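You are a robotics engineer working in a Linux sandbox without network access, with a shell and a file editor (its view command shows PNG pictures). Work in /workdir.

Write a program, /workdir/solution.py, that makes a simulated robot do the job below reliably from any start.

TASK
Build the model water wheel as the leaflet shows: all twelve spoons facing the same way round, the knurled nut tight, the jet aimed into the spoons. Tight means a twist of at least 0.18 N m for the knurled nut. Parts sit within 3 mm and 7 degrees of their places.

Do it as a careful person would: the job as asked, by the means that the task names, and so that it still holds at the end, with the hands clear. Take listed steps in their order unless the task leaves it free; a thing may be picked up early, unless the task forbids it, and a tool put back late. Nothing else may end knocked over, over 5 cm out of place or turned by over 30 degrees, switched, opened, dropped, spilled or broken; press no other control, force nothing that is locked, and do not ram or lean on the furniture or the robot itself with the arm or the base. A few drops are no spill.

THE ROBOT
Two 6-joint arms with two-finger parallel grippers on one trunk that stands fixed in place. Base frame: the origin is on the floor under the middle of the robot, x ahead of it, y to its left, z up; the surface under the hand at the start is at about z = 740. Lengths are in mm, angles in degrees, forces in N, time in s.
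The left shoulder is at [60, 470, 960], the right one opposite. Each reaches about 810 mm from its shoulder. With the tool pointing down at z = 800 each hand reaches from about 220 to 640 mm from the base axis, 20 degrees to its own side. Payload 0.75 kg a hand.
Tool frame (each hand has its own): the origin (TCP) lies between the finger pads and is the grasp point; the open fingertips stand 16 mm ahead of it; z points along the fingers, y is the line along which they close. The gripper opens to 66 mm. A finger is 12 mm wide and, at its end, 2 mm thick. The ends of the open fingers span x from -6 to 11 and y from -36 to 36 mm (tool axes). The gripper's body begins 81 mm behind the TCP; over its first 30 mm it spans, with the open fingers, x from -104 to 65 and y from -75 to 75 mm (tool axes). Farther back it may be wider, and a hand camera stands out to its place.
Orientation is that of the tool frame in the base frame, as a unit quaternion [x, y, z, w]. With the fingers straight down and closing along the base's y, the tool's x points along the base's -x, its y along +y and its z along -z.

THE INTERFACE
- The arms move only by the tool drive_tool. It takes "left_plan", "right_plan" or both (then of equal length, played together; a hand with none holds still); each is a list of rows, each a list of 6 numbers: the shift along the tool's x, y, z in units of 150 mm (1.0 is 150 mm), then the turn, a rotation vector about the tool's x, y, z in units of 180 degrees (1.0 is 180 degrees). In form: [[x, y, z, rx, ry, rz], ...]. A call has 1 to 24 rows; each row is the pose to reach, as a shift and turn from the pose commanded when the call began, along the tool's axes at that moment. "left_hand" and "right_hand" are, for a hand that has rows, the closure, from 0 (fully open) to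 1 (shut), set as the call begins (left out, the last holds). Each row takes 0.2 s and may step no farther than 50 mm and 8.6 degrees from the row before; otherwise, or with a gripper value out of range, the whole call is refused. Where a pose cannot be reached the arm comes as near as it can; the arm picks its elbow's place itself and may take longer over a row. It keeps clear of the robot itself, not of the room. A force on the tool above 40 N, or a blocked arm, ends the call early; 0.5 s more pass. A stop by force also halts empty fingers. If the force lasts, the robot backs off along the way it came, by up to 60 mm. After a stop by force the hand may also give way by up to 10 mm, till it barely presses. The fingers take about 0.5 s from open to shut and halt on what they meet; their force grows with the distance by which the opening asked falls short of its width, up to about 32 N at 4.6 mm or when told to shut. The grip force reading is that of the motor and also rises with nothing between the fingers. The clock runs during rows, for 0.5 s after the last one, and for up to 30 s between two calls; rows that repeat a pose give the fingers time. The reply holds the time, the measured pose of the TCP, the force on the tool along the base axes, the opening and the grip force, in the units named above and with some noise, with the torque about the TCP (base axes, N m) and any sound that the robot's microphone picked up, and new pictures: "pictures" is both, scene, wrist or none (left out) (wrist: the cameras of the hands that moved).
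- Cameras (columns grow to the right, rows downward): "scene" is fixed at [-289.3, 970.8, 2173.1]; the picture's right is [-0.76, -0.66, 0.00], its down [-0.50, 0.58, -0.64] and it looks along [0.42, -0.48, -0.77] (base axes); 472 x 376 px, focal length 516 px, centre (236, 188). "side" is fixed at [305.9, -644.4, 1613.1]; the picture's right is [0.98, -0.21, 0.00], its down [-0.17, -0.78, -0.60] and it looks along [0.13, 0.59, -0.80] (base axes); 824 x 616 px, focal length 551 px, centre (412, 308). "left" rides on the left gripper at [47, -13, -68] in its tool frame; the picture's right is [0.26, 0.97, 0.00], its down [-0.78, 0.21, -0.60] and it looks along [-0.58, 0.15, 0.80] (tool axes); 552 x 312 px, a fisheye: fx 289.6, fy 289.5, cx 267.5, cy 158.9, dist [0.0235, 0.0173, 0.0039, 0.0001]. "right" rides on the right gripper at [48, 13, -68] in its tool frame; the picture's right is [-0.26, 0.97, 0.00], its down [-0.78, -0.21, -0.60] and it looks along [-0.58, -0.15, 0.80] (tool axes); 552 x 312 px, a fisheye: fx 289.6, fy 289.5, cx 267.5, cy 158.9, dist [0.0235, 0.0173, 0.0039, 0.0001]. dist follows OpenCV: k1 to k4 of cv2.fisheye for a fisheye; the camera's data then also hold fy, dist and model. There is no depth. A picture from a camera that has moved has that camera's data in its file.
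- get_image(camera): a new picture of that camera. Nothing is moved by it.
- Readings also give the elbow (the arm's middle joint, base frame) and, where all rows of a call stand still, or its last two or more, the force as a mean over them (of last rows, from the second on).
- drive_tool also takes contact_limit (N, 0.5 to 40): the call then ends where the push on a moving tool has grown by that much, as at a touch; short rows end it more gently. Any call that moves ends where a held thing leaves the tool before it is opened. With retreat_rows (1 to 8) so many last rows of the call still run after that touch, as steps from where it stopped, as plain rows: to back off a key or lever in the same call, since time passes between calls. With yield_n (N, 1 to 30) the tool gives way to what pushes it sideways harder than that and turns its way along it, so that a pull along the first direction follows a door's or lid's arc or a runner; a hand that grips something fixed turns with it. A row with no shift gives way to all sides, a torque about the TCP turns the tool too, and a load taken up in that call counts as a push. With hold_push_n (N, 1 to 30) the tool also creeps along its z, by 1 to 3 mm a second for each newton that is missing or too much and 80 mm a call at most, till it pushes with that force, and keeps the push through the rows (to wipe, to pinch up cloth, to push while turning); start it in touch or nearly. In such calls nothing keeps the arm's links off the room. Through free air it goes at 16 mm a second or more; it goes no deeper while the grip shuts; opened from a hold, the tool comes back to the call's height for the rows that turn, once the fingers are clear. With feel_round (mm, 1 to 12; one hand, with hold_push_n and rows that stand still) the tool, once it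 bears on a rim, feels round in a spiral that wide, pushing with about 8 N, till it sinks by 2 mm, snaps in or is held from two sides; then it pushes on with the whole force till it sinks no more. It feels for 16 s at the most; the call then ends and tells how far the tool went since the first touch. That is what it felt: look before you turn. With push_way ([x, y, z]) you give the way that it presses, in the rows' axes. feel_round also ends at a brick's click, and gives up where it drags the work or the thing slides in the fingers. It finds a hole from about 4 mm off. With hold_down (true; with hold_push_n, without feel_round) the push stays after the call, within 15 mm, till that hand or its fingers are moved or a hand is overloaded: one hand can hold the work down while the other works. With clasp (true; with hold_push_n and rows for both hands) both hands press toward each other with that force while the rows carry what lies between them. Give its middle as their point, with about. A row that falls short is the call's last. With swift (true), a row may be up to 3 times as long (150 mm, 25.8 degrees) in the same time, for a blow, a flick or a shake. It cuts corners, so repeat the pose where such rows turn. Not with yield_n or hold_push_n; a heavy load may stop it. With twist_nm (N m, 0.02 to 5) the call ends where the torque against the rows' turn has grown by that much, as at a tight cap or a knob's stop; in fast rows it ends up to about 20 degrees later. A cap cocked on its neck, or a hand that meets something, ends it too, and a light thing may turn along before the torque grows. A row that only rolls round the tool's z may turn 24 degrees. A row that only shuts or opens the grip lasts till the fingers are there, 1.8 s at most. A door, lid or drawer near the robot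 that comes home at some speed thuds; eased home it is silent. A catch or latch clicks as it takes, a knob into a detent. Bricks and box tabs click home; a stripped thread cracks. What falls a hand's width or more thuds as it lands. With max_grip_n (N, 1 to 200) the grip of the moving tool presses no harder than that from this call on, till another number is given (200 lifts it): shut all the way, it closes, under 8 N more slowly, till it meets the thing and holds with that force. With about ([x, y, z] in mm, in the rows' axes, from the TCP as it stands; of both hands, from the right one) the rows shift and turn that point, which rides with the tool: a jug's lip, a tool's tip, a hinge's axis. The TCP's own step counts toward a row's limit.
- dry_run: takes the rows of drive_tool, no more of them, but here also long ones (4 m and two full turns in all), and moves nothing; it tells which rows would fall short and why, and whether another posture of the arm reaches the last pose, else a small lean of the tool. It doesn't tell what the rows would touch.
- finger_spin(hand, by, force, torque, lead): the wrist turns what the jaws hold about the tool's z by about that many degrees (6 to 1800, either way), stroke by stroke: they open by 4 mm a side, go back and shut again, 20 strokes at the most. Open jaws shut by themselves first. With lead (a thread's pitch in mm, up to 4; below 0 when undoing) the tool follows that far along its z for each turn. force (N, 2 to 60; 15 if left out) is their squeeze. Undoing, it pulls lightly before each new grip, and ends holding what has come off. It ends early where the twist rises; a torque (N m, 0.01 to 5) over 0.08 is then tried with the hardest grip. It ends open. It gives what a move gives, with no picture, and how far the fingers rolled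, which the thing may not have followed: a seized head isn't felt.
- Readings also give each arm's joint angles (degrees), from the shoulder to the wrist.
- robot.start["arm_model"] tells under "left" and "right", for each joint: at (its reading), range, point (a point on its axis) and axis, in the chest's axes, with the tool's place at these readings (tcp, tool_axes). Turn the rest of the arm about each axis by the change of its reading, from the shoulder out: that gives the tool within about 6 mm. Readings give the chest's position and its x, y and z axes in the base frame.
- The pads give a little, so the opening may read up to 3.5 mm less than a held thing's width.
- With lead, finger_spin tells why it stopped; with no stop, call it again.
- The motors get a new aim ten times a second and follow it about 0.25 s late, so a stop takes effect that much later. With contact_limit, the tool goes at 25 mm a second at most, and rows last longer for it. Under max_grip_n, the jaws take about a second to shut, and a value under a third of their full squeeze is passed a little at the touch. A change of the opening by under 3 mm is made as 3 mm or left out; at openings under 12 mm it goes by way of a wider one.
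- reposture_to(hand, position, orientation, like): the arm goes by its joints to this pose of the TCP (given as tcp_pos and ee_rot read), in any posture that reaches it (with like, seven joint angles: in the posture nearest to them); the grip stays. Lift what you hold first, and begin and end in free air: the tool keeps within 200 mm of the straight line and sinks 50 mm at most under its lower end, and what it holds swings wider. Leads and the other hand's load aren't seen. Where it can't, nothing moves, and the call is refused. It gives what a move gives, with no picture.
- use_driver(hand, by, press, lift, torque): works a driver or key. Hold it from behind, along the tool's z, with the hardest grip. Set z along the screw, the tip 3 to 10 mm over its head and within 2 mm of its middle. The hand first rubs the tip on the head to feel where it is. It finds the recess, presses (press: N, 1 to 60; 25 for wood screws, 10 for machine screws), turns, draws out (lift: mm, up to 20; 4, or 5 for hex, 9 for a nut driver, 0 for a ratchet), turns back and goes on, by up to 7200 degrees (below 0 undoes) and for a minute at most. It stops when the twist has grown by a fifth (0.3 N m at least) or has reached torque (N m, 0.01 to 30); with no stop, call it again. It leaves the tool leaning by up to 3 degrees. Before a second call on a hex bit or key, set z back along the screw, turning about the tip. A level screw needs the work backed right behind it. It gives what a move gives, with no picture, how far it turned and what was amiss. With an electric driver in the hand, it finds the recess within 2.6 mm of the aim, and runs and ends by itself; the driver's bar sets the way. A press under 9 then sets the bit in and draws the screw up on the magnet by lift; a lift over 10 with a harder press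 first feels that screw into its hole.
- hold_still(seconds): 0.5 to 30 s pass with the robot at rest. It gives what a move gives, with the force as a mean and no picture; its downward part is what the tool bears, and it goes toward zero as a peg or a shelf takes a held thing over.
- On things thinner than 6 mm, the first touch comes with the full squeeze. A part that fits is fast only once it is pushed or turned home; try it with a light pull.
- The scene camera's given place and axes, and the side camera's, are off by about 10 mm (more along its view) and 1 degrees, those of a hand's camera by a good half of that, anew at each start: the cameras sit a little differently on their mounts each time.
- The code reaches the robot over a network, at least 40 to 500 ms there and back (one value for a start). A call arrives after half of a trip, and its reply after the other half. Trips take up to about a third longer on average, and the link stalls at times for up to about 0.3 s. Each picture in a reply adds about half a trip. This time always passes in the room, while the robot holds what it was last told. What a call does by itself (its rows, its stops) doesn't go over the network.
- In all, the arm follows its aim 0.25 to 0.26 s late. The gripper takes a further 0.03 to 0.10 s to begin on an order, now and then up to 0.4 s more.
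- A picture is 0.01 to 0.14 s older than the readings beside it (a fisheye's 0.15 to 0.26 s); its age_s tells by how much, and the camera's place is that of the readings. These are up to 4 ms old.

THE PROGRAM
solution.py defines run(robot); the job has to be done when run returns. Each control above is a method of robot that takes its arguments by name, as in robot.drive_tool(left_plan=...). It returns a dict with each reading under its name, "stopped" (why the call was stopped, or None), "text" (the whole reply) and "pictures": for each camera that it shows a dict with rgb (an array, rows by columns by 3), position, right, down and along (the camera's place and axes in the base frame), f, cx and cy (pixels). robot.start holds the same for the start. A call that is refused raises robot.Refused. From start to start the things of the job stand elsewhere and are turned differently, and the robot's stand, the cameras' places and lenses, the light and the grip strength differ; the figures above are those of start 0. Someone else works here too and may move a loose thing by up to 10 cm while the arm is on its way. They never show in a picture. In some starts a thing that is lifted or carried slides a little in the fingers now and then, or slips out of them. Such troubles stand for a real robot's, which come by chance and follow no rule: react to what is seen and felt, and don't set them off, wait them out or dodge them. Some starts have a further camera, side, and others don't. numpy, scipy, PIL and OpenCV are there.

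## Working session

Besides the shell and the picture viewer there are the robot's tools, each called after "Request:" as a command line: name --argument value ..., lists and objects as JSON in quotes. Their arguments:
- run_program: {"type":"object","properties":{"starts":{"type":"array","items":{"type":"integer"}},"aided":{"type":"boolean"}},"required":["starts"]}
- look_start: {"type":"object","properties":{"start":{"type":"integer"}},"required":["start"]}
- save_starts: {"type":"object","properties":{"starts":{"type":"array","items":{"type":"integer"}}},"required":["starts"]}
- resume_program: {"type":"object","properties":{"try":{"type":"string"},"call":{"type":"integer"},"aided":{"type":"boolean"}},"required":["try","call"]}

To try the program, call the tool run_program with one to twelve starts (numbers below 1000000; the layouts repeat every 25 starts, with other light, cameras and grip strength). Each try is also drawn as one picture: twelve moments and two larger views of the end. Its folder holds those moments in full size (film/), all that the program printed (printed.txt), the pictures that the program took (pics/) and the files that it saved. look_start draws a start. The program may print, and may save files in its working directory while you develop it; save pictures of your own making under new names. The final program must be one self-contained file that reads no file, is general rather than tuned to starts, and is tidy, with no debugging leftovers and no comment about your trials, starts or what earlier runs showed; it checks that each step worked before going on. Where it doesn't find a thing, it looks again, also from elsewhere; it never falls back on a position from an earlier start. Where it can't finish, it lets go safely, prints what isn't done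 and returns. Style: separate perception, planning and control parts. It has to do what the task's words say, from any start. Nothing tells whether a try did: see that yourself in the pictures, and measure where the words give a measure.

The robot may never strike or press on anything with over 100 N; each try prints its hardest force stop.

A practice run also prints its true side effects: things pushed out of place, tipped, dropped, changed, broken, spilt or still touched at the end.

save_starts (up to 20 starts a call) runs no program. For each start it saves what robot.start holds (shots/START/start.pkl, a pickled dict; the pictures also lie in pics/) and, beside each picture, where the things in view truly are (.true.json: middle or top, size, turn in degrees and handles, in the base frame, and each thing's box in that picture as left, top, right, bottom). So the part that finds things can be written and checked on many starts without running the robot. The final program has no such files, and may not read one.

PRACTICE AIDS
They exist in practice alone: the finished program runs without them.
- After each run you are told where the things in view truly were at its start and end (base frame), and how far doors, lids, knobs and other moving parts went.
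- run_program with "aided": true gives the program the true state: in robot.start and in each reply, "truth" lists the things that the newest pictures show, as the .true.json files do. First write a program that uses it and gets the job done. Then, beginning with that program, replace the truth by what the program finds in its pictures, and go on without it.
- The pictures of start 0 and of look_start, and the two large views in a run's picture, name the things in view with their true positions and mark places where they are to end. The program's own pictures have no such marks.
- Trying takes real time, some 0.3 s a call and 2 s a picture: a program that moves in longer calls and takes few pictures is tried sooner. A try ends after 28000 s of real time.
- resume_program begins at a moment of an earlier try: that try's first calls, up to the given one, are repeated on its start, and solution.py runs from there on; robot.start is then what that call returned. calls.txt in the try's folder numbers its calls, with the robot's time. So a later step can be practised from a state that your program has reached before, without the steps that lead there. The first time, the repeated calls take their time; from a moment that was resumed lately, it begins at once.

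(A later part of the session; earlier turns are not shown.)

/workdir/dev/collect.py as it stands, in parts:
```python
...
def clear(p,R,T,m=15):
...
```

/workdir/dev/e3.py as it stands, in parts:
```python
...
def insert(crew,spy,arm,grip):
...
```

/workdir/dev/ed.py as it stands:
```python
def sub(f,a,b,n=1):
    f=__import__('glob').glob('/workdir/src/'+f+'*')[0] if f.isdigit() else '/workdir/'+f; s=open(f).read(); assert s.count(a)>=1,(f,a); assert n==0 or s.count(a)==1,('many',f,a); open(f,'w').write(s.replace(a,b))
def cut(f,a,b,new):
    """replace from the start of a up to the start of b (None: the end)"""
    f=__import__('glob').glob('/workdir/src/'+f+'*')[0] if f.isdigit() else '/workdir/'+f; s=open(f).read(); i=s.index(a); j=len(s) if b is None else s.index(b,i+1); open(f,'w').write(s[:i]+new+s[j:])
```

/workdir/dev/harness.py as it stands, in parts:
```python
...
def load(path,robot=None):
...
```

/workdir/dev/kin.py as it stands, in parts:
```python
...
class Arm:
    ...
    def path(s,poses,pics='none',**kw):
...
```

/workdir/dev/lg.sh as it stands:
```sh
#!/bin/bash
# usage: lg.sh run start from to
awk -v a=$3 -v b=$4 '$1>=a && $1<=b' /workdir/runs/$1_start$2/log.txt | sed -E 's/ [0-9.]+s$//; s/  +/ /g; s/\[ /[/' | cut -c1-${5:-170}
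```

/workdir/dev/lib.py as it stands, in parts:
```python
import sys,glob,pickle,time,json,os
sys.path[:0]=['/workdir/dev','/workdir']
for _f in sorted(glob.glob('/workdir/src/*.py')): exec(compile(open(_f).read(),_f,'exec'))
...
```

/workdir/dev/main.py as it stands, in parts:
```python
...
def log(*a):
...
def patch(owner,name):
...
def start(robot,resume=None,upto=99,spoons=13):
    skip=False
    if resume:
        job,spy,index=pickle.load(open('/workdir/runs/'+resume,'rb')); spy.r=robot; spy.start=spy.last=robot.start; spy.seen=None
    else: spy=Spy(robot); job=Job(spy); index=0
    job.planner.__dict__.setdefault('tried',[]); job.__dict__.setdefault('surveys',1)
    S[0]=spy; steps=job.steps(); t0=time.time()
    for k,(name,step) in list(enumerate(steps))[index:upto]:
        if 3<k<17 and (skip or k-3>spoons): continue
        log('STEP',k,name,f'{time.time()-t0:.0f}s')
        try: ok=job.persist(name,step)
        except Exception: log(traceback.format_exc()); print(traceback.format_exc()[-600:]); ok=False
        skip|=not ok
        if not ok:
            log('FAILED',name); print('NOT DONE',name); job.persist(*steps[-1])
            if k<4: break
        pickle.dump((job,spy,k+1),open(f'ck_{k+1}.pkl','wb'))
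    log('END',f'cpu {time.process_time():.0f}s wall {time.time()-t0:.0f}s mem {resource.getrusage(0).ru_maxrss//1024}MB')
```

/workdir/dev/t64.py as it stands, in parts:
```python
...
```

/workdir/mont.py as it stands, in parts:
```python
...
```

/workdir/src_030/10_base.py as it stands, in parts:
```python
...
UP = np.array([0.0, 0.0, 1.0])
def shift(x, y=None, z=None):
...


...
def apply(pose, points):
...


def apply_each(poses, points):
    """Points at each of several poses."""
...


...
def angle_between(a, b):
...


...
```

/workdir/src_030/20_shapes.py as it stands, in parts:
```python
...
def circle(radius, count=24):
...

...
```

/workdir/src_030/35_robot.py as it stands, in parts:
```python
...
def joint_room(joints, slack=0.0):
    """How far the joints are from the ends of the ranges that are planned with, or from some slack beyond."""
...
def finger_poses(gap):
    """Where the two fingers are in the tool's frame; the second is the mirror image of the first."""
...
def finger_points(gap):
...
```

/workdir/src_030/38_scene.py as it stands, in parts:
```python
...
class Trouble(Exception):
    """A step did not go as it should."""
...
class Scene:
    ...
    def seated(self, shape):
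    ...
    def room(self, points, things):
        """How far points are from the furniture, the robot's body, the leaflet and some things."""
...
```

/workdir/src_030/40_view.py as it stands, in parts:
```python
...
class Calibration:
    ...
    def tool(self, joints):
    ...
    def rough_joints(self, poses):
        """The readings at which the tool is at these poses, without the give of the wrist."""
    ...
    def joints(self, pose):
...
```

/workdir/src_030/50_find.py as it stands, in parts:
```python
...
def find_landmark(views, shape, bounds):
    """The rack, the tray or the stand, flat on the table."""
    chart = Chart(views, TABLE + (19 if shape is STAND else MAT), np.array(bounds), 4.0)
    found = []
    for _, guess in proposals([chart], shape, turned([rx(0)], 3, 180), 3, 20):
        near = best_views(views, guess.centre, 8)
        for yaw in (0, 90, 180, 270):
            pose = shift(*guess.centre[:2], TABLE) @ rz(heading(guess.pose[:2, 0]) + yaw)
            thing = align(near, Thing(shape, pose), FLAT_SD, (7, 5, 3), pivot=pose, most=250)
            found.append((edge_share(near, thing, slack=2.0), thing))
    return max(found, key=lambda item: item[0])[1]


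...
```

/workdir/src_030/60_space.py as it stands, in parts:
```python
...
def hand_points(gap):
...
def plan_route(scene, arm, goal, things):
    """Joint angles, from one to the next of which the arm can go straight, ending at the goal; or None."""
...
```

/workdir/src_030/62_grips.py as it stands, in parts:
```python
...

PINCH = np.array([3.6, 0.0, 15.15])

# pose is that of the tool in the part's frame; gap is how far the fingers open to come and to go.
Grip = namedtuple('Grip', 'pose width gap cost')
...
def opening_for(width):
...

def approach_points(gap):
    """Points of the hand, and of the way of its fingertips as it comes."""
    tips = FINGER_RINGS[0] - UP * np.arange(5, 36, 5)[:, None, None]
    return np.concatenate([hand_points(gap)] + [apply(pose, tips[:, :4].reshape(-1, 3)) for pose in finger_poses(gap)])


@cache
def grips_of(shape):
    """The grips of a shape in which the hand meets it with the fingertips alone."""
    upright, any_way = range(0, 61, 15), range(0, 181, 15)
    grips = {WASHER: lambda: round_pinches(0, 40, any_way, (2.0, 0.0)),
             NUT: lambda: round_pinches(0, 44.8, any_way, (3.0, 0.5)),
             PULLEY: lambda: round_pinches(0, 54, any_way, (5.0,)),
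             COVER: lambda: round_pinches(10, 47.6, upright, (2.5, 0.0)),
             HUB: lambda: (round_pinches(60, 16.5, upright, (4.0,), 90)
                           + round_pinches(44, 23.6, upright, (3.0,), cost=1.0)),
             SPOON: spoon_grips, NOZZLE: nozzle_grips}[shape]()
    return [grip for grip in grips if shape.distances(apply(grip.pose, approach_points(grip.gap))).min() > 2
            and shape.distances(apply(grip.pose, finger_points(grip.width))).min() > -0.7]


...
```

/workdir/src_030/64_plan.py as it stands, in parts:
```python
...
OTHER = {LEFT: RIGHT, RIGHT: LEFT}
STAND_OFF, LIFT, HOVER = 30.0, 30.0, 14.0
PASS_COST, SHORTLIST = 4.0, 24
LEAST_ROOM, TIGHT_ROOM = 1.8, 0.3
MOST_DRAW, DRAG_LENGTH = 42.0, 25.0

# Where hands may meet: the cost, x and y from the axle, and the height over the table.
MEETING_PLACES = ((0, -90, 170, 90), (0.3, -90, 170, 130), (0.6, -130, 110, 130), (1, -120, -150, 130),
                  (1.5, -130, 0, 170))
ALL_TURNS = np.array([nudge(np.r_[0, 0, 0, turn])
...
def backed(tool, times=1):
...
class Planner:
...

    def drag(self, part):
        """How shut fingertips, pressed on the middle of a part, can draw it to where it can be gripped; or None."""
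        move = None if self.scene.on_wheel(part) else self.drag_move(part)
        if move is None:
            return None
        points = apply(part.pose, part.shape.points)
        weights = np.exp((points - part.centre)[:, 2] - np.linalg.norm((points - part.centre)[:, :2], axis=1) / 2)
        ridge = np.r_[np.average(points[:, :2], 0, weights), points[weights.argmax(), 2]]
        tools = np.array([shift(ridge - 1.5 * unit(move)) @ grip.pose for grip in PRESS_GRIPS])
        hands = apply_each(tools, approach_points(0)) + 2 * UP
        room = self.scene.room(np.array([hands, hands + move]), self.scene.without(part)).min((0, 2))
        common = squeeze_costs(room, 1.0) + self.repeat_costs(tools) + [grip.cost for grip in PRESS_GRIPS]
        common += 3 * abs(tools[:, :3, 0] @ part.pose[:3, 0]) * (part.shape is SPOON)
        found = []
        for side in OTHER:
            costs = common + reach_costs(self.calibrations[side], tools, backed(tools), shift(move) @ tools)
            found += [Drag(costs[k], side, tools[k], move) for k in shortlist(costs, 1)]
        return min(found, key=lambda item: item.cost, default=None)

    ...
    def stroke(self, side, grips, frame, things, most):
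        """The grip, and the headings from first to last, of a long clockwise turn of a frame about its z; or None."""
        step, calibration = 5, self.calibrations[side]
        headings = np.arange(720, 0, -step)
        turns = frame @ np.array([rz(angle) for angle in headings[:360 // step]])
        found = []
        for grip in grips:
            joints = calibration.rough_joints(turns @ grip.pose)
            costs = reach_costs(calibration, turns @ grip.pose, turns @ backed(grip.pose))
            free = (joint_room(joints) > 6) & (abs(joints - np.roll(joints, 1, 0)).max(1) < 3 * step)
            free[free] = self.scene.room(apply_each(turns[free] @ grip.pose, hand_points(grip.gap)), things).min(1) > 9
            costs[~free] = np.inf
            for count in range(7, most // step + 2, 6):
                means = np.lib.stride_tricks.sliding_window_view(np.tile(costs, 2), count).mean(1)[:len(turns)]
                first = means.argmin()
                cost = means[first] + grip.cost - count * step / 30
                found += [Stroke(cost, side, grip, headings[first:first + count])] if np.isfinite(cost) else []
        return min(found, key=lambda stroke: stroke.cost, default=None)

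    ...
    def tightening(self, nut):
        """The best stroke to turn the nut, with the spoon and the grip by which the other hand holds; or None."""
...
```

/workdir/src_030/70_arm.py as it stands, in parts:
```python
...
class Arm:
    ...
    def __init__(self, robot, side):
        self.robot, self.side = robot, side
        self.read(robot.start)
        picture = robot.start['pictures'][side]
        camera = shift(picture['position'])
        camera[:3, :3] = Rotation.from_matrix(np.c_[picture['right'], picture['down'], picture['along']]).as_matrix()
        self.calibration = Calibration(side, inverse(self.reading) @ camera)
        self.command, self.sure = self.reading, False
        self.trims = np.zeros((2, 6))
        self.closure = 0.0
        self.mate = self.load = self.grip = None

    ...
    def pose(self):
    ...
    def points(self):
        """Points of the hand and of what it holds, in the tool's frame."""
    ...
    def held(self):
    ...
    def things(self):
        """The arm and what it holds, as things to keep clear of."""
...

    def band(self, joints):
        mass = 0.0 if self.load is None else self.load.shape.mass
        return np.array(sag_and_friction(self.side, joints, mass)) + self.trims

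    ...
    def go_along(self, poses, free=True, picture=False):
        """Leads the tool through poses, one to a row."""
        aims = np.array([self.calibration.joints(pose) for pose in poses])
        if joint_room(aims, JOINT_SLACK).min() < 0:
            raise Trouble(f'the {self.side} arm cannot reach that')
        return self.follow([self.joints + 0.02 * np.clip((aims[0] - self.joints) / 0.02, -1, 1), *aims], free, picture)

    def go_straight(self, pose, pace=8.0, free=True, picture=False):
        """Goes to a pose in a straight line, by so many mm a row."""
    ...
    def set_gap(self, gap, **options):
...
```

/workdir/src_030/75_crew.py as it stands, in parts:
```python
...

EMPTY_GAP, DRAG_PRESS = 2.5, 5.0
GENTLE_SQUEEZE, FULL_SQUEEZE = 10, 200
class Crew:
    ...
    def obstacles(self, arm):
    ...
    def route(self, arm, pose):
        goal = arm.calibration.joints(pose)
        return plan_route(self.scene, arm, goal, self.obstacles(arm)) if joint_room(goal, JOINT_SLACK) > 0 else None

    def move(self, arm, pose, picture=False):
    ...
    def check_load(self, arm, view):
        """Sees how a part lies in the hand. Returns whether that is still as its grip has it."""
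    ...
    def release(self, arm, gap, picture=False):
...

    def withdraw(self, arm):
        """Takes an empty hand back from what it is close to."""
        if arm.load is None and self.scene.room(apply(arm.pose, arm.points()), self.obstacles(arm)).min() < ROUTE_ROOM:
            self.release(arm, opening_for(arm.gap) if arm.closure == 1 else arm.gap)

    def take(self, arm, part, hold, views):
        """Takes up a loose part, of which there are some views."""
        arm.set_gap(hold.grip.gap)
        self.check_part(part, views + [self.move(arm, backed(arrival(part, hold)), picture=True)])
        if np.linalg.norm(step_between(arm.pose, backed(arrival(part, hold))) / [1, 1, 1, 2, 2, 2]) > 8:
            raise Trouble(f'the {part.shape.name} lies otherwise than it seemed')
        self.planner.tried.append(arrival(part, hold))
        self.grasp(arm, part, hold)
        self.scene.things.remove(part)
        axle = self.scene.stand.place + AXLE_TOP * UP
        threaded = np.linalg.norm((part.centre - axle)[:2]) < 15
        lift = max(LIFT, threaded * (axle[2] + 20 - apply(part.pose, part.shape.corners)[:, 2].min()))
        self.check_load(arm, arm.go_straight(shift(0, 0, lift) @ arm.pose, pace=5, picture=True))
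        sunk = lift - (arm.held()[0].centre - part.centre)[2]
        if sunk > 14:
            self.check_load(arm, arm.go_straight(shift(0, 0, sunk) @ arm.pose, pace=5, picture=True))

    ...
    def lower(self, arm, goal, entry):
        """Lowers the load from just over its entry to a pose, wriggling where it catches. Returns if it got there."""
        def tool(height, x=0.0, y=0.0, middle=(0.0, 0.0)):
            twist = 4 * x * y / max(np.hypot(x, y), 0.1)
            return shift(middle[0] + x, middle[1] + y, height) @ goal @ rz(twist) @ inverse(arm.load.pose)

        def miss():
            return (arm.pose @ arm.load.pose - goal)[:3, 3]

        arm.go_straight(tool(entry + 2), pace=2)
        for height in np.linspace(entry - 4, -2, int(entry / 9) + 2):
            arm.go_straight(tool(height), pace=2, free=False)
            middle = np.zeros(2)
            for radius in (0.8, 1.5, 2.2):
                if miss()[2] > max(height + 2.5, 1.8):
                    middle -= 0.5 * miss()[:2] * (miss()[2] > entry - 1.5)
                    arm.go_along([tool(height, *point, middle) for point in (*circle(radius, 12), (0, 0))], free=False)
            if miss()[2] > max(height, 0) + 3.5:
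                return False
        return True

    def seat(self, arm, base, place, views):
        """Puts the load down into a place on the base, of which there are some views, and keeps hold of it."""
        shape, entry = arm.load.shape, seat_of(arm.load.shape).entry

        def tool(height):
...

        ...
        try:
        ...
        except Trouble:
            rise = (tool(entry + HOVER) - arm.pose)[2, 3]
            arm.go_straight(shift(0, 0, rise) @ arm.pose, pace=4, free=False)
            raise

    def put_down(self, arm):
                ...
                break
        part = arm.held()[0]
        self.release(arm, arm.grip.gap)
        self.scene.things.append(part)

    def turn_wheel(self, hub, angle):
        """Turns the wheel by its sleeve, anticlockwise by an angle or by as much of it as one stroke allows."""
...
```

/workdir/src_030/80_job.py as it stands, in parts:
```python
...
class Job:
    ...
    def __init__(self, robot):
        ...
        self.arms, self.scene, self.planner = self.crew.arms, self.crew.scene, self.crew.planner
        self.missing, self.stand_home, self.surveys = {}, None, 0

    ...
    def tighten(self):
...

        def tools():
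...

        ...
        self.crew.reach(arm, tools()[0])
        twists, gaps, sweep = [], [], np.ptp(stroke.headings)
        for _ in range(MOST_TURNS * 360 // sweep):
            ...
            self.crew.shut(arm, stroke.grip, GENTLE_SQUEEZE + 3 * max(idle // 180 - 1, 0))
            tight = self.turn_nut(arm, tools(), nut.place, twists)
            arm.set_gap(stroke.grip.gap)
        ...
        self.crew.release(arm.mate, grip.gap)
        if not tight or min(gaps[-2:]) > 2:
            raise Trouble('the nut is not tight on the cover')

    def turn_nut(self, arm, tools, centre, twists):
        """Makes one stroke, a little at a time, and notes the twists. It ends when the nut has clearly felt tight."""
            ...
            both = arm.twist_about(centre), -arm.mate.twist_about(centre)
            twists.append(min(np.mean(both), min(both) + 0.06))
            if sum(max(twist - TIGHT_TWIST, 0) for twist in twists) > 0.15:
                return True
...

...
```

```bash
cd /workdir; dev/lg.sh 032 97 890 1010 200; echo; dev/lg.sh 032 75 228 292 230; export OMP_NUM_THREADS=1 OPENBLAS_NUM_THREADS=1; cd dev; python3 t64.py
```

```text
906 reach [1.4 1.4 -2.6 -0.3 0.2 -0.2]
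906 TROUBLE something is in the way of the left hand
912 base hub l 2 m 0.44 [0.7 -0.1 -0.8 -0. -0.2 14.1] 
919 reach [-1.4 1.9 -2.1 0. -0. 0.2]
920 shut l gap 5.20 of 6.10
923 base hub r 2 m 0.79 [-0.4 -0.5 0.4 0.1 0.5 -1.8] 
930 reach [0.6 -0.5 -1.3 0.1 0.1 -0.1]
931 shut r gap 47.00 of 44.80
940 check_nut nut r 1 m 1.06 [-0. 0. -0. 0.1 -0. -0. ] 
940 nut gap 0.94 twists -2 -9 20 -18 40 -17 36 -24 -0 -5 23 -28 16 -18 15 -21 14 -13 30 -26
941 shut r gap 47.00 of 44.80
950 TROUBLE the right arm did not get where it should
961 base hub l 2 m 0.84 [2.3 7.6 2.3 -0.2 -0.3 9.2] 
971 reach [1.5 1.8 -0.6 -0.2 0.3 0.3]
972 shut l gap 5.50 of 6.10
975 base hub r 2 m 0.85 [0.7 -1.3 -1.8 0.3 0.5 -1.1] 
980 reach [-0.3 -0.5 -0.6 0.2 -0.1 0.1]
981 shut r gap 47.00 of 44.80
990 check_nut nut r 1 m 0.52 [0.1 0. -0.2 0. 0. 0. ] 
990 nut gap 0.07 twists -2 32 35 -8 27 2 0 8 17 -7 21 -12 8 3 35 -18 -7 -1 20 -10 11 -3 25 -11
991 shut r gap 46.60 of 44.80
998 check_nut nut r 1 m 0.74 [-0.1 0. -1.3 0. -0. 0. ] 
998 nut gap -1.24 twists 4 -0 29 -30 -2 1 22 -18 24 -24
1000 STEP 20 fit the pulley
1000 way from_table 3.3 R:w54l30
1000 chose pulley [717.1 -385.3 749.7]
1005 base hub r 2 m 0.87 [-2.8 -1.3 0.4 -0. -0.1 -1.7] 
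1005 square square r 2 m 0.78 [-0.4 -0.3 -0. -0. -0. -0.1] 
1005 square square r 2 m 0.80 [-0.4 -0.3 -0. 0. -0. -0.1] 
1005 square square r 2 m 1.03 [-0.4 -0.2 0. 0. -0. -0.1] 
1007 loose pulley r 2 m 1.06 [-1. -0.3 -1.1 -0.7 -0.6 -4.2] 
1007 way from_table 4.0 R:w54l30
1010 loose pulley r 3 m 1.04 [-0. 0. 0.1 0.3 0.2 -0.1] 

229 reach [0.4 0.5 -0.5 -0. 0.1 -0.1]
230 shut r gap 5.00 of 6.10
235 held spoon r 1 m 0.99 [-0.4 0.7 -0.6 -0.3 1.4 -0.3] gap 5.0
235 way from_hand 0.9 R:F-x31l-29cr
236 held spoon r 1 m 0.85 [0.8 -0.2 -1.1 -0.7 0.8 0.1] gap 5.0
236 base hub r 1 m 0.95 [-0.1 -0. -0. 0. 0. -1. ] 
237 held spoon r 1 m 0.93 [0.7 -0.3 -0.7 -2.5 0.2 0.6] gap 5.0
237 base hub r 2 m 1.00 [-0.1 0.1 -0. -0. -0. 0. ] 
246 lower -0.3,0.5,17.5 -1.8,-1.1,17.5 o1.0,0.8,10.2 0.5,-1.4,9.0 o0.5,-1.2,5.3 -0.0,-2.5,5.4 o-0.0,-2.3,5.4 o-0.1,-3.1,5.3 o-0.0,-2.3,5.3
247 TROUBLE the spoon does not go into its place
249 held spoon r 1 m 0.81 [1.2 -0. -0.9 -5. 20.5 1.2] gap 5.0
251 base hub r 2 m 1.01 [-0.6 0.1 0. -0.2 -0. -2.4] 
251 way from_hand 2.4 R:F-x33l-9cr
253 held spoon r 1 m 0.90 [-0.1 -0. 0.5 -1.9 0.4 0.2] gap 5.0
253 base hub r 3 m 1.02 [-0.2 -0.2 0.4 -0.1 0. -0. ] 
254 held spoon r 1 m 0.90 [-0.1 -0. 0.7 -1.8 0.3 0.1] gap 5.0
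254 base hub r 4 m 1.00 [0.2 0.1 -0.2 0. -0.1 -0.1] 
264 lower 0.5,-0.5,13.9 0.6,0.2,10.5 0.3,0.7,8.1 o0.2,0.8,7.7 o0.3,0.9,7.2 o0.1,0.8,7.1 0.0,1.7,6.2 o-0.1,1.7,6.2 o-0.3,1.9,5.9 o-0.2,2.4,5.5
265 TROUBLE the spoon does not go into its place
267 held spoon r 1 m 0.79 [-0.1 -0.3 0.4 -1.3 -0. -0.9] gap 5.0
268 TROUBLE the right arm was stopped: stopped in row 14 (right hand): the arm was blocked; the commanded pose is now the measured one
270 held spoon r 1 m 0.77 [2.8 -0.6 -3. -0.8 -0.8 -2.2] gap 5.4
272 TROUBLE the right arm was stopped: stopped in row 5 (right hand): the held thing left the tool; the commanded pose is now the measured one
277 find spoon 
277 find spoon 
277 find spoon 
280 find spoon 
280 find spoon 0.80 [435.1 -48.6 796. ]
280 way from_table 8.8 R:F-x38l-30cr
280 chose spoon [435.1 -48.6 796. ]
282 loose spoon r 2 m 0.97 [-0.2 -0. 1.1 1.3 0.3 -0.1] 
282 way from_table 8.6 R:F-x38l-30cr
284 loose spoon r 3 m 0.87 [0.1 -0.1 -0.7 -1. 0.2 0.1] 
286 reach [0.3 -0.3 0.3 -0.2 0.1 -0.3]
287 shut r gap 5.80 of 6.10
288 held spoon r 1 m 0.75 [0.1 -0.3 -0.1 0. 0.7 -0.4] gap 5.8
288 way from_hand 4.7 R:F-x38l-29cr
289 held spoon r 1 m 0.90 [0. -0.1 -0.2 0.1 -0.1 -0.5] gap 5.8
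289 base hub r 1 m 0.33 [-0.2 -0.5 -0.2 0.4 0.1 -1.5] LOST
289 TROUBLE the hub is not where it was
029_start51 21 r lean 29 clear [73 71 63 42 25  6] arm [ 4  2  2  3 -1] mate [2 2 2 3 2]
029_start54 13 r lean 0 clear [21 21 22 23 15 13 14] arm [1 1 4 2 2 3] mate [1 0 2 3 1 2]
029_start58 15 r lean 10 clear [24 25 26 37 29 24 17] arm [2 1 0 1 2 2] mate [ 1  1  3  3  2 -2]
029_start59 14 r lean 20 clear [49 48 49 49 50 34 23] arm [2 1 1 2 2 6] mate [ 3 -1  0  1  0 -1]
029_start61 26 l lean 40 clear [12 35 59 82 90 95] arm [4 2 0 1 2] mate [ 1 -1  2  0 -2]
029_start63 14 l lean 39 clear [ 22  46  68  92 106 111 107] arm [ 7  9  3 -2  1 12] mate [5 2 1 2 4 2]
029_start66 15 r lean 20 clear [47 48 47 49 43 29 17] arm [-1  0  1  3  3  1] mate [2 0 4 0 1 1]
029_start69 13 r lean 30 clear [67 70 67 66 49 28 12] arm [7 1 1 2 0 4] mate [ 1  2  0 -1  2 -2]
029_start71 14 r lean 20 clear [49 50 49 53 37 26 10] arm [ 0  1 -1 -1  0  1] mate [ 2 -1 -5 -1  2  0]
029_start73 15 r lean 20 clear [50 51 50 52 45 31 19] arm [0 0 2 2 2 2] mate [0 2 2 1 3 3]
029_start74 14 l lean 19 clear [17 28 44 45 45 46 46] arm [1 2 1 2 0 4] mate [ 0  4  2  2 -1  1]
032_start57 14 r lean 20 clear [46 47 46 50 36 24 10] arm [ 0  0 -1  1  0  0] mate [-2  0  0  2  3  3]
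032_start66 15 r lean 19 clear [45 47 45 49 33 22  7] arm [-1  1  0  1  1 -2] mate [ 1  2  0 -1  4  0]
032_start75 15 l lean 19 clear [22 33 48 48 48 47 48] arm [0 1 3 0 2 0] mate [ 2  0  1 -1  3  2]
032_start77 13 r lean 20 clear [46 49 47 50 37 25 12] arm [ 0  1 -1  0  3  0] mate [1 2 0 1 3 2]
032_start78 14 r lean 29 clear [71 73 72 70 57 36 17] arm [-2  1 -1  1  6  2] mate [ 0 -1  0  0 -1  1]
032_start80 13 r lean 20 clear [48 50 48 51 37 26 12] arm [3 3 3 2 1 4] mate [ 0  3 -2  1  5 -2]
032_start85 13 r lean 19 clear [47 48 47 51 35 24  9] arm [2 2 1 1 4 5] mate [ 0  1  1  2  4 -1]
032_start87 13 l lean 19 clear [10 24 36 50 46 48 46] arm [4 2 2 2 2 2] mate [ 0  2  2 -1 -2  3]
032_start89 13 r lean 19 clear [48 47 48 47 51 33 22] arm [ 0 -1  0  1  1 -1] mate [-1 -2  2 -1  2  2]
032_start926 16 r lean 30 clear [76 73 71 50 31 13] arm [1 0 1 3 7] mate [ 2  1 -1  0  0]
032_start95 13 r lean 30 clear [69 71 71 69 63 41 23] arm [-1  3  0  1  3  1] mate [-2  0  1  4  2  5]
032_start97 15 r lean 10 clear [25 26 26 37 28 24 16] arm [2 2 4 2 3 3] mate [1 1 2 2 5 4]
```

```bash
cd /workdir; cp -r src src_032; cat > /tmp/e1.py <<'EOF'
import sys; sys.path.insert(0,'/workdir/dev')
from ed import *
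# arm
sub('70','''    def band(self, joints):''','''    def reaches(self, pose):
        return joint_room(self.calibration.joints(pose), JOINT_SLACK) > 0

    def band(self, joints):''')
sub('70','''            self.command, self.sure = self.reading, False
            raise''','''            self.command, self.sure, self.mate.sure = self.reading, False, False
            raise''')
sub('70','''        aims = np.array([self.calibration.joints(pose) for pose in poses])
        if joint_room(aims, JOINT_SLACK).min() < 0:
            raise''','''        aims = np.array([self.calibration.joints(pose) for pose in poses])
        if not poses or joint_room(aims, JOINT_SLACK).min() < 0:
            raise''')
# crew
sub('75','EMPTY_GAP, DRAG_PRESS = 2.5, 5.0','EMPTY_GAP, DRAG_PRESS, STUCK = 2.5, 5.0, 10.0')
sub('75','''        goal = arm.calibration.joints(pose)
        return plan_route(self.scene, arm, goal, self.obstacles(arm)) if joint_room(goal, JOINT_SLACK) > 0 else None
''','''        if not arm.reaches(pose):
            return None
        return plan_route(self.scene, arm, arm.calibration.joints(pose), self.obstacles(arm))
''')
cut('75','    def withdraw(self, arm):','    def take(self','''    def leave(self, arm):
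        """Lets the load go, and leaves it to the scene as a loose part."""
        part = arm.held()[0]
        self.release(arm, arm.grip.gap)
        self.scene.things.append(part)

    def withdraw(self, arm):
        """Takes an empty hand back from what it is close to; or up, if the furniture is close behind it."""
        if arm.load is None and self.scene.room(apply(arm.pose, arm.points()), self.obstacles(arm)).min() < ROUTE_ROOM:
            arm.set_gap(opening_for(arm.gap) if arm.closure == 1 else arm.gap, max_grip_n=FULL_SQUEEZE)
            free = self.scene.room(apply(backed(arm.pose), PALM.corners), ()).min() > 0
            arm.go_straight(backed(arm.pose) if free else shift(STAND_OFF * UP) @ arm.pose, pace=5)

    def lift(self, arm, height):
        """Raises the load, and sees how it lies in the hand. If it sticks, the hand leaves it where it was."""
        start, name = arm.pose, arm.load.shape.name
        view = arm.go_straight(shift(height * UP) @ start, pace=5, free=False, picture=True)
        if (arm.pose - start)[2, 3] < height - STUCK:
            arm.go_straight(start, pace=3, free=False)
            self.leave(arm)
            raise Trouble(f'the {name} is stuck')
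        self.check_load(arm, view)

''')
cut('75','        lift = max(LIFT, threaded','    def drag(self','''        height = max(LIFT, threaded * (axle[2] + 20 - apply(part.pose, part.shape.corners)[:, 2].min()))
        self.lift(arm, height)
        sunk = height - (arm.held()[0].centre - part.centre)[2]
        if sunk > 14:
            self.lift(arm, sunk)

''')
sub('75','''                    arm.go_along([tool(height, *point, middle) for point in (*circle(radius, 12), (0, 0))], free=False)
''','''                    ring = [tool(height, *point, middle) for point in (*circle(radius, 12), (0, 0))]
                    arm.go_along([pose for pose in ring if arm.reaches(pose)], free=False)
''')
sub('75','''            rise = (tool(entry + HOVER) - arm.pose)[2, 3]
            arm.go_straight(shift(0, 0, rise) @ arm.pose, pace=4, free=False)
            raise''','''            self.lift(arm, (tool(entry + HOVER) - arm.pose)[2, 3])
            raise''')
sub('75','''                break
        part = arm.held()[0]
        self.release(arm, arm.grip.gap)
        self.scene.things.append(part)
''','''                break
        self.leave(arm)
''')
# grips
sub('62','''PINCH = np.array([3.6, 0.0, 15.15])
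''','''PINCH = np.array([3.6, 0.0, 15.15])
STAND_OFF, LIFT, HOVER = 30.0, 30.0, 14.0
''')
sub('64','''STAND_OFF, LIFT, HOVER = 30.0, 30.0, 14.0
''','')
cut('62','def approach_points','@cache\ndef grips_of','''def approach_points(gap):
    """Points of the hand, and of the way of its fingertips and its palm as it comes from its stand-off."""
    tips = (FINGER_RINGS[0, :4] - UP * np.arange(5, STAND_OFF + 6, 5)[:, None, None]).reshape(-1, 3)
    ways = [apply(pose, tips) for pose in finger_poses(gap)] + [PALM.corners - STAND_OFF * UP]
    return np.concatenate([hand_points(gap)] + ways)


''')
# job
sub('80','self.missing, self.stand_home, self.surveys = {}, None, 0','self.missing, self.twists, self.stand_home, self.surveys = {}, [], None, 0')
sub('80','twists, gaps, sweep = [], [], np.ptp(stroke.headings)','gaps, sweep = [], np.ptp(stroke.headings)')
sub('80','tight = self.turn_nut(arm, tools(), nut.place, twists)','tight = self.turn_nut(arm, tools(), nut.place)')
sub('80','''        if not tight or min(gaps[-2:]) > 2:
''','''        if not tight or min(gaps[-2:]) > 2:
            self.twists.clear()
''')
sub('80','def turn_nut(self, arm, tools, centre, twists):','def turn_nut(self, arm, tools, centre):')
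sub('80','            twists.append(min(np.mean','            self.twists.append(min(np.mean')
sub('80','for twist in twists) > 0.15','for twist in self.twists) > 0.15')
EOF
python3 /tmp/e1.py; awk 'length>120' src/*.py; grep -n "def poses_between" -A6 src/10_base.py; grep -n "go_along(" src/*.py; sed -n 1,75p src/20_shapes.py
```

```text
138:def poses_between(a, b, count):
139-    """Poses on the straight way from a to b, without a."""
140-    step = step_between(a, b)
141-    return [a @ nudge(step * (k + 1) / count) for k in range(count)]
src/70_arm.py:136:    def go_along(self, poses, free=True, picture=False):
src/70_arm.py:147:        return self.go_along(poses_between(self.pose, pose, count), free, picture)
src/75_crew.py:230:                    arm.go_along([pose for pose in ring if arm.reaches(pose)], free=False)
src/75_crew.py:285:        arm.go_along(tools[1:], free=False)
src/80_job.py:295:            gaps.append(self.check_nut(nut, arm.go_along(tools()[::-1], picture=True), PITCH * sweep / 360))
src/80_job.py:304:            arm.go_along([shift(-0.7 * UP) @ tool for tool in tools[first:first + 4]], free=False)
# ----------------------------------------------------------------------------------------------------------------
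# Shapes
# ----------------------------------------------------------------------------------------------------------------

FIELD_REACH = 15.0


class Solid:
    """A body given by a test for inner points and by points on its edges.

    An edge point has a tangent (zero on a smooth surface) and the normals on its two sides.
    """

    def __init__(self, rows, inside):
        self.points, self.tangents, self.first, self.second = (np.concatenate(part) for part in zip(*rows))
        self.inside = inside

    def placed(self, pose):
        """The solid after a move, which may also stretch it."""
        back = np.linalg.inv(pose)
        row = (apply(pose, self.points), unit(self.tangents @ pose[:3, :3].T),
               unit(self.first @ back[:3, :3]), unit(self.second @ back[:3, :3]))
        return Solid([row], lambda points: self.inside(apply(back, points)))


def area_test(loops):
    """A test for points of the plane inside the first loop and outside the others."""
    low = loops[0].min(0) - 1
    size = np.ceil((loops[0].max(0) + 1 - low) * 4).astype(int)
    area = np.zeros(size[::-1], np.uint8)
    cv2.fillPoly(area, [np.round((loop - low) * 64).astype(np.int32) for loop in loops], 1, shift=4)

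    def test(a, b):
        cols = np.clip(np.round((a - low[0]) * 4).astype(int), 0, size[0] - 1)
        rows = np.clip(np.round((b - low[1]) * 4).astype(int), 0, size[1] - 1)
        return area[rows, cols] > 0
    return test


def sides_of(loop, hole=False):
    """For each side of a plane loop: its ends, its outward normal, the normal before it, and if it starts sharp."""
    after = np.roll(loop, -1, 0)
    counter_clockwise = (loop[:, 0] * after[:, 1] - loop[:, 1] * after[:, 0]).sum() > 0
    normals = unit((after - loop)[:, ::-1] * [1, -1]) * (1 if counter_clockwise != hole else -1)
    before = np.roll(normals, 1, 0)
    return zip(loop, after, normals, before, dot(normals, before) < 0.93)


def spaced(a, b, spacing):
    count = max(1, int(round(np.linalg.norm(np.subtract(b, a)) / spacing)))
    return np.asarray(a, float) + np.outer((np.arange(count) + 0.5) / count, np.subtract(b, a))


def edge_row(points, tangent, first, second):
    return tuple(np.broadcast_to(np.asarray(part, float), points.shape) for part in (points, tangent, first, second))


def prism(loops, low, high, spacing=2.5):
    """An outline with holes, drawn out along z."""
    loops = [np.array(loop, float) for loop in loops]
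    rows = []
    for index, loop in enumerate(loops):
        for a, b, normal, before, sharp in sides_of(loop, index > 0):
            for z, cap in ((low, -UP), (high, UP)):
                rows.append(edge_row(spaced([*a, z], [*b, z], spacing), unit([*(b - a), 0]), [*normal, 0], cap))
            rows.append(edge_row(spaced([*a, low], [*a, high], spacing), UP * sharp, [*normal, 0], [*before, 0]))
    test = area_test(loops)
    return Solid(rows, lambda p: test(p[:, 0], p[:, 1]) & (p[:, 2] >= low) & (p[:, 2] <= high))


def lathe(profile, spacing=2.5):
    """A closed profile (radius, height) turned about z."""
    profile = np.array(profile, float)
    rows = []
```

```bash
cd /workdir/dev; cat > t65.py <<'EOF'
from rf import *
import lib
from scipy.spatial import cKDTree
hp=lib.hand_points
def wide(s): return lambda gap: np.r_[finger_points(gap), (PALM.points-PALM.centre)*s+PALM.centre]
print(PALM.centre)
for d in sorted(glob.glob('/workdir/runs/029*')+glob.glob('/workdir/runs/032*')):
    job,spy,k=pickle.load(open(d+'/ck_19.pkl','rb')); out=[]
    if not job.scene.seated(NUT): continue
    nut=job.scene.seated(NUT)[0]
    for s in (1,1.2,1.3):
        lib.hand_points=wide(s); p=job.planner.tightening(nut); lib.hand_points=hp
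        if p is None: out.append('None'); continue
        stroke,spoon,grip=p; mate=cKDTree(apply(spoon.pose@grip.pose,PALM.skin))
        c=min(mate.query(apply(shift(nut.place)@rz(t)@stroke.grip.pose,PALM.skin))[0].min() for t in stroke.headings)
        out.append(f'{stroke.side[0]} lean {angle_between(stroke.grip.pose[:3,2],-UP):.0f} sweep {np.ptp(stroke.headings):3d} clear {c:3.0f} cost {stroke.cost:.1f}')
    print(d[-11:],' | '.join(out),flush=True)
EOF
export OMP_NUM_THREADS=1 OPENBLAS_NUM_THREADS=1; python3 t65.py
```

```text
[ -19.25    0.   -128.  ]
029_start51 r lean 30 sweep  90 clear  15 cost -2.1 | r lean 30 sweep  90 clear  27 cost -2.1 | l lean 40 sweep  90 clear  28 cost -1.6
029_start54 r lean 0 sweep 120 clear  15 cost -4.0 | r lean 10 sweep 120 clear  34 cost -4.0 | r lean 10 sweep 120 clear  36 cost -4.0Traceback (most recent call last):
  File "/workdir/dev/t65.py", line 8, in <module>
    job,spy,k=pickle.load(open(d+'/ck_19.pkl','rb')); out=[]
                          ~~~~^^^^^^^^^^^^^^^^^^^^^
FileNotFoundError: [Errno 2] No such file or directory: '/workdir/runs/029_start57/ck_19.pkl'
```

```bash
cd /workdir/dev; sed -i "s#    job,spy,k=pickle.load(open(d+'/ck_19.pkl','rb')); out=\[\]#    if not glob.glob(d+'/ck_19.pkl'): continue\n    job,spy,k=pickle.load(open(d+'/ck_19.pkl','rb')); out=[]#" t65.py; export OMP_NUM_THREADS=1 OPENBLAS_NUM_THREADS=1; python3 t65.py
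```

```text
[ -19.25    0.   -128.  ]
029_start51 r lean 30 sweep  90 clear  15 cost -2.1 | r lean 30 sweep  90 clear  27 cost -2.1 | l lean 40 sweep  90 clear  28 cost -1.6
029_start54 r lean 0 sweep 120 clear  15 cost -4.0 | r lean 10 sweep 120 clear  34 cost -4.0 | r lean 10 sweep 120 clear  36 cost -4.0
029_start58 r lean 10 sweep 120 clear  18 cost -3.8 | r lean 20 sweep 120 clear  29 cost -3.8 | r lean 20 sweep 120 clear  33 cost -3.8
029_start59 r lean 20 sweep 120 clear  25 cost -3.7 | r lean 20 sweep 120 clear  28 cost -3.7 | r lean 20 sweep 120 clear  36 cost -3.7
029_start61 l lean 40 sweep  90 clear  15 cost -1.6 | l lean 40 sweep  90 clear  27 cost -1.6 | l lean 40 sweep  90 clear  32 cost -1.6
029_start63 l lean 40 sweep 120 clear  20 cost -2.7 | l lean 30 sweep  90 clear  31 cost -2.0 | l lean 30 sweep  90 clear  37 cost -2.1
029_start66 r lean 20 sweep 120 clear  19 cost -3.7 | r lean 20 sweep 120 clear  29 cost -3.7 | r lean 20 sweep 120 clear  34 cost -3.7
029_start69 r lean 30 sweep 120 clear  17 cost -3.1 | r lean 30 sweep 120 clear  29 cost -3.1 | r lean 30 sweep  90 clear  33 cost -2.3
029_start71 r lean 20 sweep 120 clear  11 cost -3.5 | r lean 20 sweep 120 clear  30 cost -3.5 | r lean 20 sweep 120 clear  35 cost -3.4
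029_start73 r lean 20 sweep 120 clear  19 cost -3.6 | r lean 20 sweep 120 clear  29 cost -3.5 | r lean 20 sweep 120 clear  34 cost -3.5
029_start74 l lean 20 sweep 120 clear  22 cost -3.6 | l lean 20 sweep 120 clear  29 cost -3.6 | l lean 20 sweep 120 clear  33 cost -3.6
032_start57 r lean 20 sweep 120 clear  12 cost -3.5 | r lean 20 sweep 120 clear  27 cost -3.4 | r lean 20 sweep 120 clear  35 cost -3.5
032_start66 r lean 20 sweep 120 clear  12 cost -3.7 | r lean 20 sweep 120 clear  27 cost -3.7 | r lean 20 sweep 120 clear  35 cost -3.7
032_start75 l lean 20 sweep 120 clear  24 cost -3.4 | l lean 20 sweep 120 clear  30 cost -3.4 | l lean 30 sweep 120 clear  33 cost -3.4
032_start77 r lean 20 sweep 120 clear  14 cost -3.5 | r lean 30 sweep 120 clear  27 cost -3.3 | r lean 20 sweep  90 clear  33 cost -2.5
032_start78 r lean 30 sweep 120 clear  22 cost -3.3 | r lean 30 sweep 120 clear  26 cost -3.3 | r lean 30 sweep 120 clear  35 cost -3.3
032_start80 r lean 20 sweep 120 clear  13 cost -3.4 | r lean 20 sweep 120 clear  28 cost -3.5 | r lean 20 sweep 120 clear  33 cost -3.4
032_start85 r lean 20 sweep 120 clear  12 cost -3.7 | r lean 20 sweep 120 clear  27 cost -3.6 | r lean 20 sweep 120 clear  35 cost -3.5
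032_start87 l lean 20 sweep 120 clear  12 cost -3.5 | l lean 20 sweep 120 clear  32 cost -3.5 | l lean 20 sweep 120 clear  35 cost -3.5
032_start89 r lean 20 sweep 120 clear  26 cost -3.4 | r lean 20 sweep 120 clear  29 cost -3.3 | r lean 30 sweep 120 clear  36 cost -3.3
32_start926 r lean 30 sweep  90 clear  21 cost -2.1 | r lean 30 sweep  90 clear  29 cost -2.0 | r lean 30 sweep  90 clear  34 cost -2.1
032_start95 r lean 30 sweep 120 clear  24 cost -3.2 | r lean 30 sweep 120 clear  28 cost -3.2 | r lean 30 sweep 120 clear  33 cost -3.2
032_start97 r lean 10 sweep 120 clear  17 cost -3.6 | r lean 10 sweep 120 clear  21 cost -3.7 | r lean 10 sweep 120 clear  36 cost -3.5
```

```bash
cd /workdir; cat > /tmp/e2.py <<'EOF'
import sys; sys.path.insert(0,'/workdir/dev')
from ed import *
sub('64','''        found = []
        for grip in grips:
            joints = calibration.rough_joints(turns @ grip.pose)
''','''        found = []
        for grip in grips:
            joints, hand = calibration.rough_joints(turns @ grip.pose), np.r_[hand_points(grip.gap), PALM_BERTH]
''')
sub('64','apply_each(turns[free] @ grip.pose, hand_points(grip.gap)), things)','apply_each(turns[free] @ grip.pose, hand), things)')
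sub('64','''MOST_DRAW, DRAG_LENGTH = 42.0, 25.0
''','''MOST_DRAW, DRAG_LENGTH = 42.0, 25.0

# What a palm keeps clear while it swings round.
PALM_BERTH = PALM.centre + 1.3 * (PALM.points - PALM.centre)
''')
EOF
python3 /tmp/e2.py; awk 'length>120' src/*.py; cd dev; export OMP_NUM_THREADS=1 OPENBLAS_NUM_THREADS=1; (python3 dry.py 0 1 2 3 4 5 6 7 8 9 11 12 > /tmp/dryA.txt 2>&1 &) ; python3 dry.py 13 14 15 16 17 18 19 20 21 22 23 > /tmp/dryB.txt 2>&1; sleep 40; cat /tmp/dryA.txt /tmp/dryB.txt
```

```text
0 45s calls 797 rows 7283 pics 218 turns 3 ! drag l [471.5 162.1 744.2] [25.  0.  0.] cost 0.6 [-0.  0. -5.] [25.  0. -5.] -> [0. 0. 0.]
1 47s calls 811 rows 7779 pics 218 turns 6 ! drag l [397.5 399.2 749. ] [ 0. 25.  0.] cost 0.4 [-0. -0. -5.] [-0. 25. -5.] -> [0. 0. 0.]
2 18s calls 687 rows 6517 pics 194 turns 4 ! drag l [502.4 396.1 750. ] [ 0. 25.  0.] cost 0.2 [-0. -0. -5.] [-0. 25. -5.] -> [0. 0. 0.]
3 28s calls 722 rows 6877 pics 200 turns 3 ! drag l [389.7 402.3 744.6] [12.5 21.7  0. ] cost 0.6 [-0. -0. -5.] [12.5 21.6 -5. ] -> [0. 0. 0.]
4 38s calls 720 rows 6796 pics 198 turns 3 
5 34s calls 736 rows 6856 pics 206 turns 4 ! drag l [287.5 260.7 749.8] [-12.5 -21.7   0. ] cost 0.9 [-0.  0. -5.] [-12.5 -21.6  -5. ] -> [0. 0. 0.]
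6 32s calls 695 rows 6504 pics 197 turns 4 !TILT cover 28
7 25s calls 680 rows 6563 pics 193 turns 3 ! drag l [377.1 393.3 745. ] [12.5 21.7  0. ] cost 0.7 [-0.  0. -5.] [12.5 21.7 -5. ] -> [0. 0. 0.]
8 27s calls 693 rows 6715 pics 195 turns 5 ! drag l [246.3 207.4 745.6] [-21.7  12.5   0. ] cost 0.5 [-0.  0. -5.] [-21.7  12.5  -5. ] -> [0. 0. 0.]
9 37s calls 689 rows 6379 pics 195 turns 2 ! drag l [514.2 398.4 748.2] [ 0. 25.  0.] cost 0.6 [-0. -0. -5.] [-0. 25. -5.] -> [0. 0. 0.]
11 27s calls 694 rows 6490 pics 196 turns 2 ! drag l [344.5 199.  748.9] [-21.7 -12.5   0. ] cost 0.5 [-0.  0. -5.] [-21.7 -12.5  -5. ] -> [0. 0. 0.]
12 31s calls 702 rows 6551 pics 195 turns 3 
13 34s calls 727 rows 6863 pics 200 turns 4 
14 29s calls 742 rows 6807 pics 210 turns 4 ! drag l [287.1 311.7 745.1] [-21.7 -12.5   0. ] cost 0.3 [-0.  0. -5.] [-21.7 -12.5  -5. ] -> [0. 0. 0.]; ! drag l [272.  302.9 745.1] [ 12.5 -21.7   0. ] cost 0.2 [-0.  0. -5.] [ 12.5 -21.6  -5. ] -> [0. 0. 0.]
15 50s calls 711 rows 6603 pics 199 turns 4 
16 48s calls 780 rows 7291 pics 212 turns 4 ! draw [-39.5  14.4   0. ] [-39.1  14.2   0. ]
17 41s calls 730 rows 6794 pics 206 turns 3 ! drag l [464.3 455.9 745.9] [12.5 21.7  0. ] cost 0.2 [-0. -0. -5.] [12.5 21.6 -5. ] -> [0. 0. 0.]; ! drag l [301.  190.1 746.9] [-21.7 -12.5   0. ] cost 2.1 [-0.  0. -5.] [-21.7 -12.5  -5. ] -> [0. 0. 0.]
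18 30s calls 730 rows 6887 pics 204 turns 5 ! drag l [336.6 303.8 744.6] [-12.5 -21.7   0. ] cost 0.2 [-0.  0. -5.] [-12.5 -21.6  -5. ] -> [0. 0. 0.]
19 50s calls 793 rows 7344 pics 216 turns 4 ! drag l [347.  303.1 745.5] [-21.7 -12.5   0. ] cost 0.6 [-0.  0. -5.] [-21.7 -12.5  -5. ] -> [0. 0. 0.]
20 42s calls 755 rows 6967 pics 204 turns 3 
21 32s calls 733 rows 6847 pics 207 turns 3 ! drag l [288.7 151.7 745.9] [-12.5  21.7   0. ] cost 0.7 [-0.  0. -5.] [-12.5  21.7  -5. ] -> [0. 0. 0.]; ! drag l [298.4 352.1 748.2] [-12.5  21.7   0. ] cost 0.5 [-0. -0. -5.] [-12.5  21.6  -5. ] -> [0. 0. 0.]; ! drag l [323.3  67.1 745.5] [-12.5 -21.7   0. ] cost 0.6 [-0.  0. -5.] [-12.5 -21.6  -5. ] -> [0. 0. 0.]
22 30s calls 782 rows 7204 pics 211 turns 2 ! draw [-39.5 -14.4   0. ] [-39.1 -14.3   0. ]; ! drag l [632.  355.  745.8] [-12.5  21.7   0. ] cost 2.1 [-0.   0.  -5.1] [-12.5  21.7  -5.1] -> [0. 0. 0.]
23 20s calls 672 rows 6271 pics 188 turns 2 
```

```bash
cd /workdir; grep STEP runs/032_start75/log.txt | sed -n 5,9p; grep STEP runs/032_start77/log.txt | sed -n 11,14p; grep STEP runs/032_start926/log.txt | tail -3; sed -i "s/job.__dict__.setdefault('surveys',1)/job.__dict__.setdefault('twists',[])/" dev/main.py; cat >> dev/main.py <<'EOF'
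@patch(Crew,'lift')
def _(old,s,arm,height):
    follow=arm.follow; p=arm.pose; out=[]
    def f(aims,*a,**k):
        r=follow(aims,*a,**k); out.append(str(np.round((arm.pose-p)[:3,3]-height*UP,1))); return r
    arm.follow=f
    try: old(s,arm,height)
    finally: del arm.follow; log('  lift',float(height),*out)
EOF
```

```text
101 STEP 4 fit spoon 1 488s
125 STEP 5 fit spoon 2 560s
149 STEP 6 fit spoon 3 654s
186 STEP 7 fit spoon 4 769s
208 STEP 8 fit spoon 5 841s
258 STEP 10 fit spoon 7 1148s
301 STEP 11 fit spoon 8 1282s
333 STEP 12 fit spoon 9 1394s
369 STEP 13 fit spoon 10 1531s
830 STEP 20 fit the pulley 5006s
857 STEP 21 fit the nozzle 5134s
896 STEP 22 take the hands away 5293s
```

```bash
cd /workdir; sed -n 262,268p runs/032_start75/calls.txt | cut -c1-400; ls runs/032_start75 | grep -v "^o0" | head -50; cat dev/rf.py
```

```text
262 787.3 s drive_tool
263 791.4 s drive_tool
264 795.5 s drive_tool
265 798.2 s drive_tool
266 799.5 s hold_still
267 799.6 s get_image
268 803.9 s drive_tool
calls.txt
ck_1.pkl
ck_10.pkl
ck_11.pkl
ck_12.pkl
ck_13.pkl
ck_14.pkl
ck_15.pkl
ck_16.pkl
ck_17.pkl
ck_18.pkl
ck_19.pkl
ck_2.pkl
ck_20.pkl
ck_21.pkl
ck_22.pkl
ck_23.pkl
ck_3.pkl
ck_4.pkl
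ck_5.pkl
ck_6.pkl
ck_7.pkl
ck_8.pkl
ck_9.pkl
film
film.png
log.txt
o1003_check_nut_nut.jpg
o1013_check_nut_nut.jpg
o1023_check_nut_nut.jpg
o1033_check_nut_nut.jpg
o1043_check_nut_nut.jpg
o1053_check_nut_nut.jpg
o1063_check_nut_nut.jpg
o1073_check_nut_nut.jpg
o1083_check_nut_nut.jpg
o1093_check_nut_nut.jpg
o1103_check_nut_nut.jpg
o1113_check_nut_nut.jpg
o1123_check_nut_nut.jpg
o1133_check_nut_nut.jpg
o1137_check_nut_nut.jpg
o1144_base_hub.jpg
o1144_square_square.jpg
o1146_loose_pulley.jpg
o1149_loose_pulley.jpg
o1155_held_pulley.jpg
o1156_base_hub.jpg
o1156_held_pulley.jpg
o1157_base_hub.jpg
from main import *
@cache
def index(run,side):
    fs=sorted(glob.glob(f'/workdir/runs/{run}/pics/*_{side}.json'),key=lambda f:int(f.split('/')[-1].split('_')[0])); J=[json.load(open(f)) for f in fs]
    return fs,np.array([[*j['position'],*np.multiply(j['along'],100)] for j in J])
@cache
def clock(run):
    fs=sorted(glob.glob(f'/workdir/runs/{run}/pics/*.json'),key=lambda f:int(f.split('/')[-1].split('_')[0])); N=[int(f.split('/')[-1].split('_')[0]) for f in fs]
    n=max(int(f.split('/')[-1][1:5]) for f in glob.glob(f'/workdir/runs/{run}/o*.jpg')); return [0,n],[0,max(N)]
def restore(run,v):
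    if v.rgb is None:
        fs,P=index(run,v.calibration.side); c=tool_pose(v.calibration.side,v.joints)@v.calibration.mount
        d=np.linalg.norm(P-np.r_[c[:3,3],100*c[:3,2]],axis=1); N=np.array([int(f.split('/')[-1].split('_')[0]) for f in fs])
        k=np.argmin(d+0.02*abs(N-np.interp(v.n,*clock(run)))); v.file=fs[k][:-4]+'png'
        v.rgb=np.ascontiguousarray(cv2.imread(v.file)[...,::-1]); v.locate()
    return v
def refits(run,test=lambda n,tag,thing:True):
    f=open(f'/workdir/runs/{run}/refits.pkl','rb')
    while True:
        try: n,tag,views,thing,sd,others,pivot,fd=pickle.load(f)
        except EOFError: return
        if test(n,tag,thing): yield n,tag,[restore(run,v) for v in views],thing,sd,others,pivot,fd
import importlib.util
def raw(name,file):
    import ast
    t=ast.parse(open(glob.glob(f'/workdir/src/{file}*')[0]).read()); d=[x for x in t.body if getattr(x,'name','')==name]
    exec(compile(ast.Module(d,[]),name,'exec'),vars(lib)); return getattr(lib,name)
for _n in ('refit','refit_loose','refit_held','either_way','refit_seated','refit_base','filled_slots'): globals()[_n]=raw(_n,'58')
```

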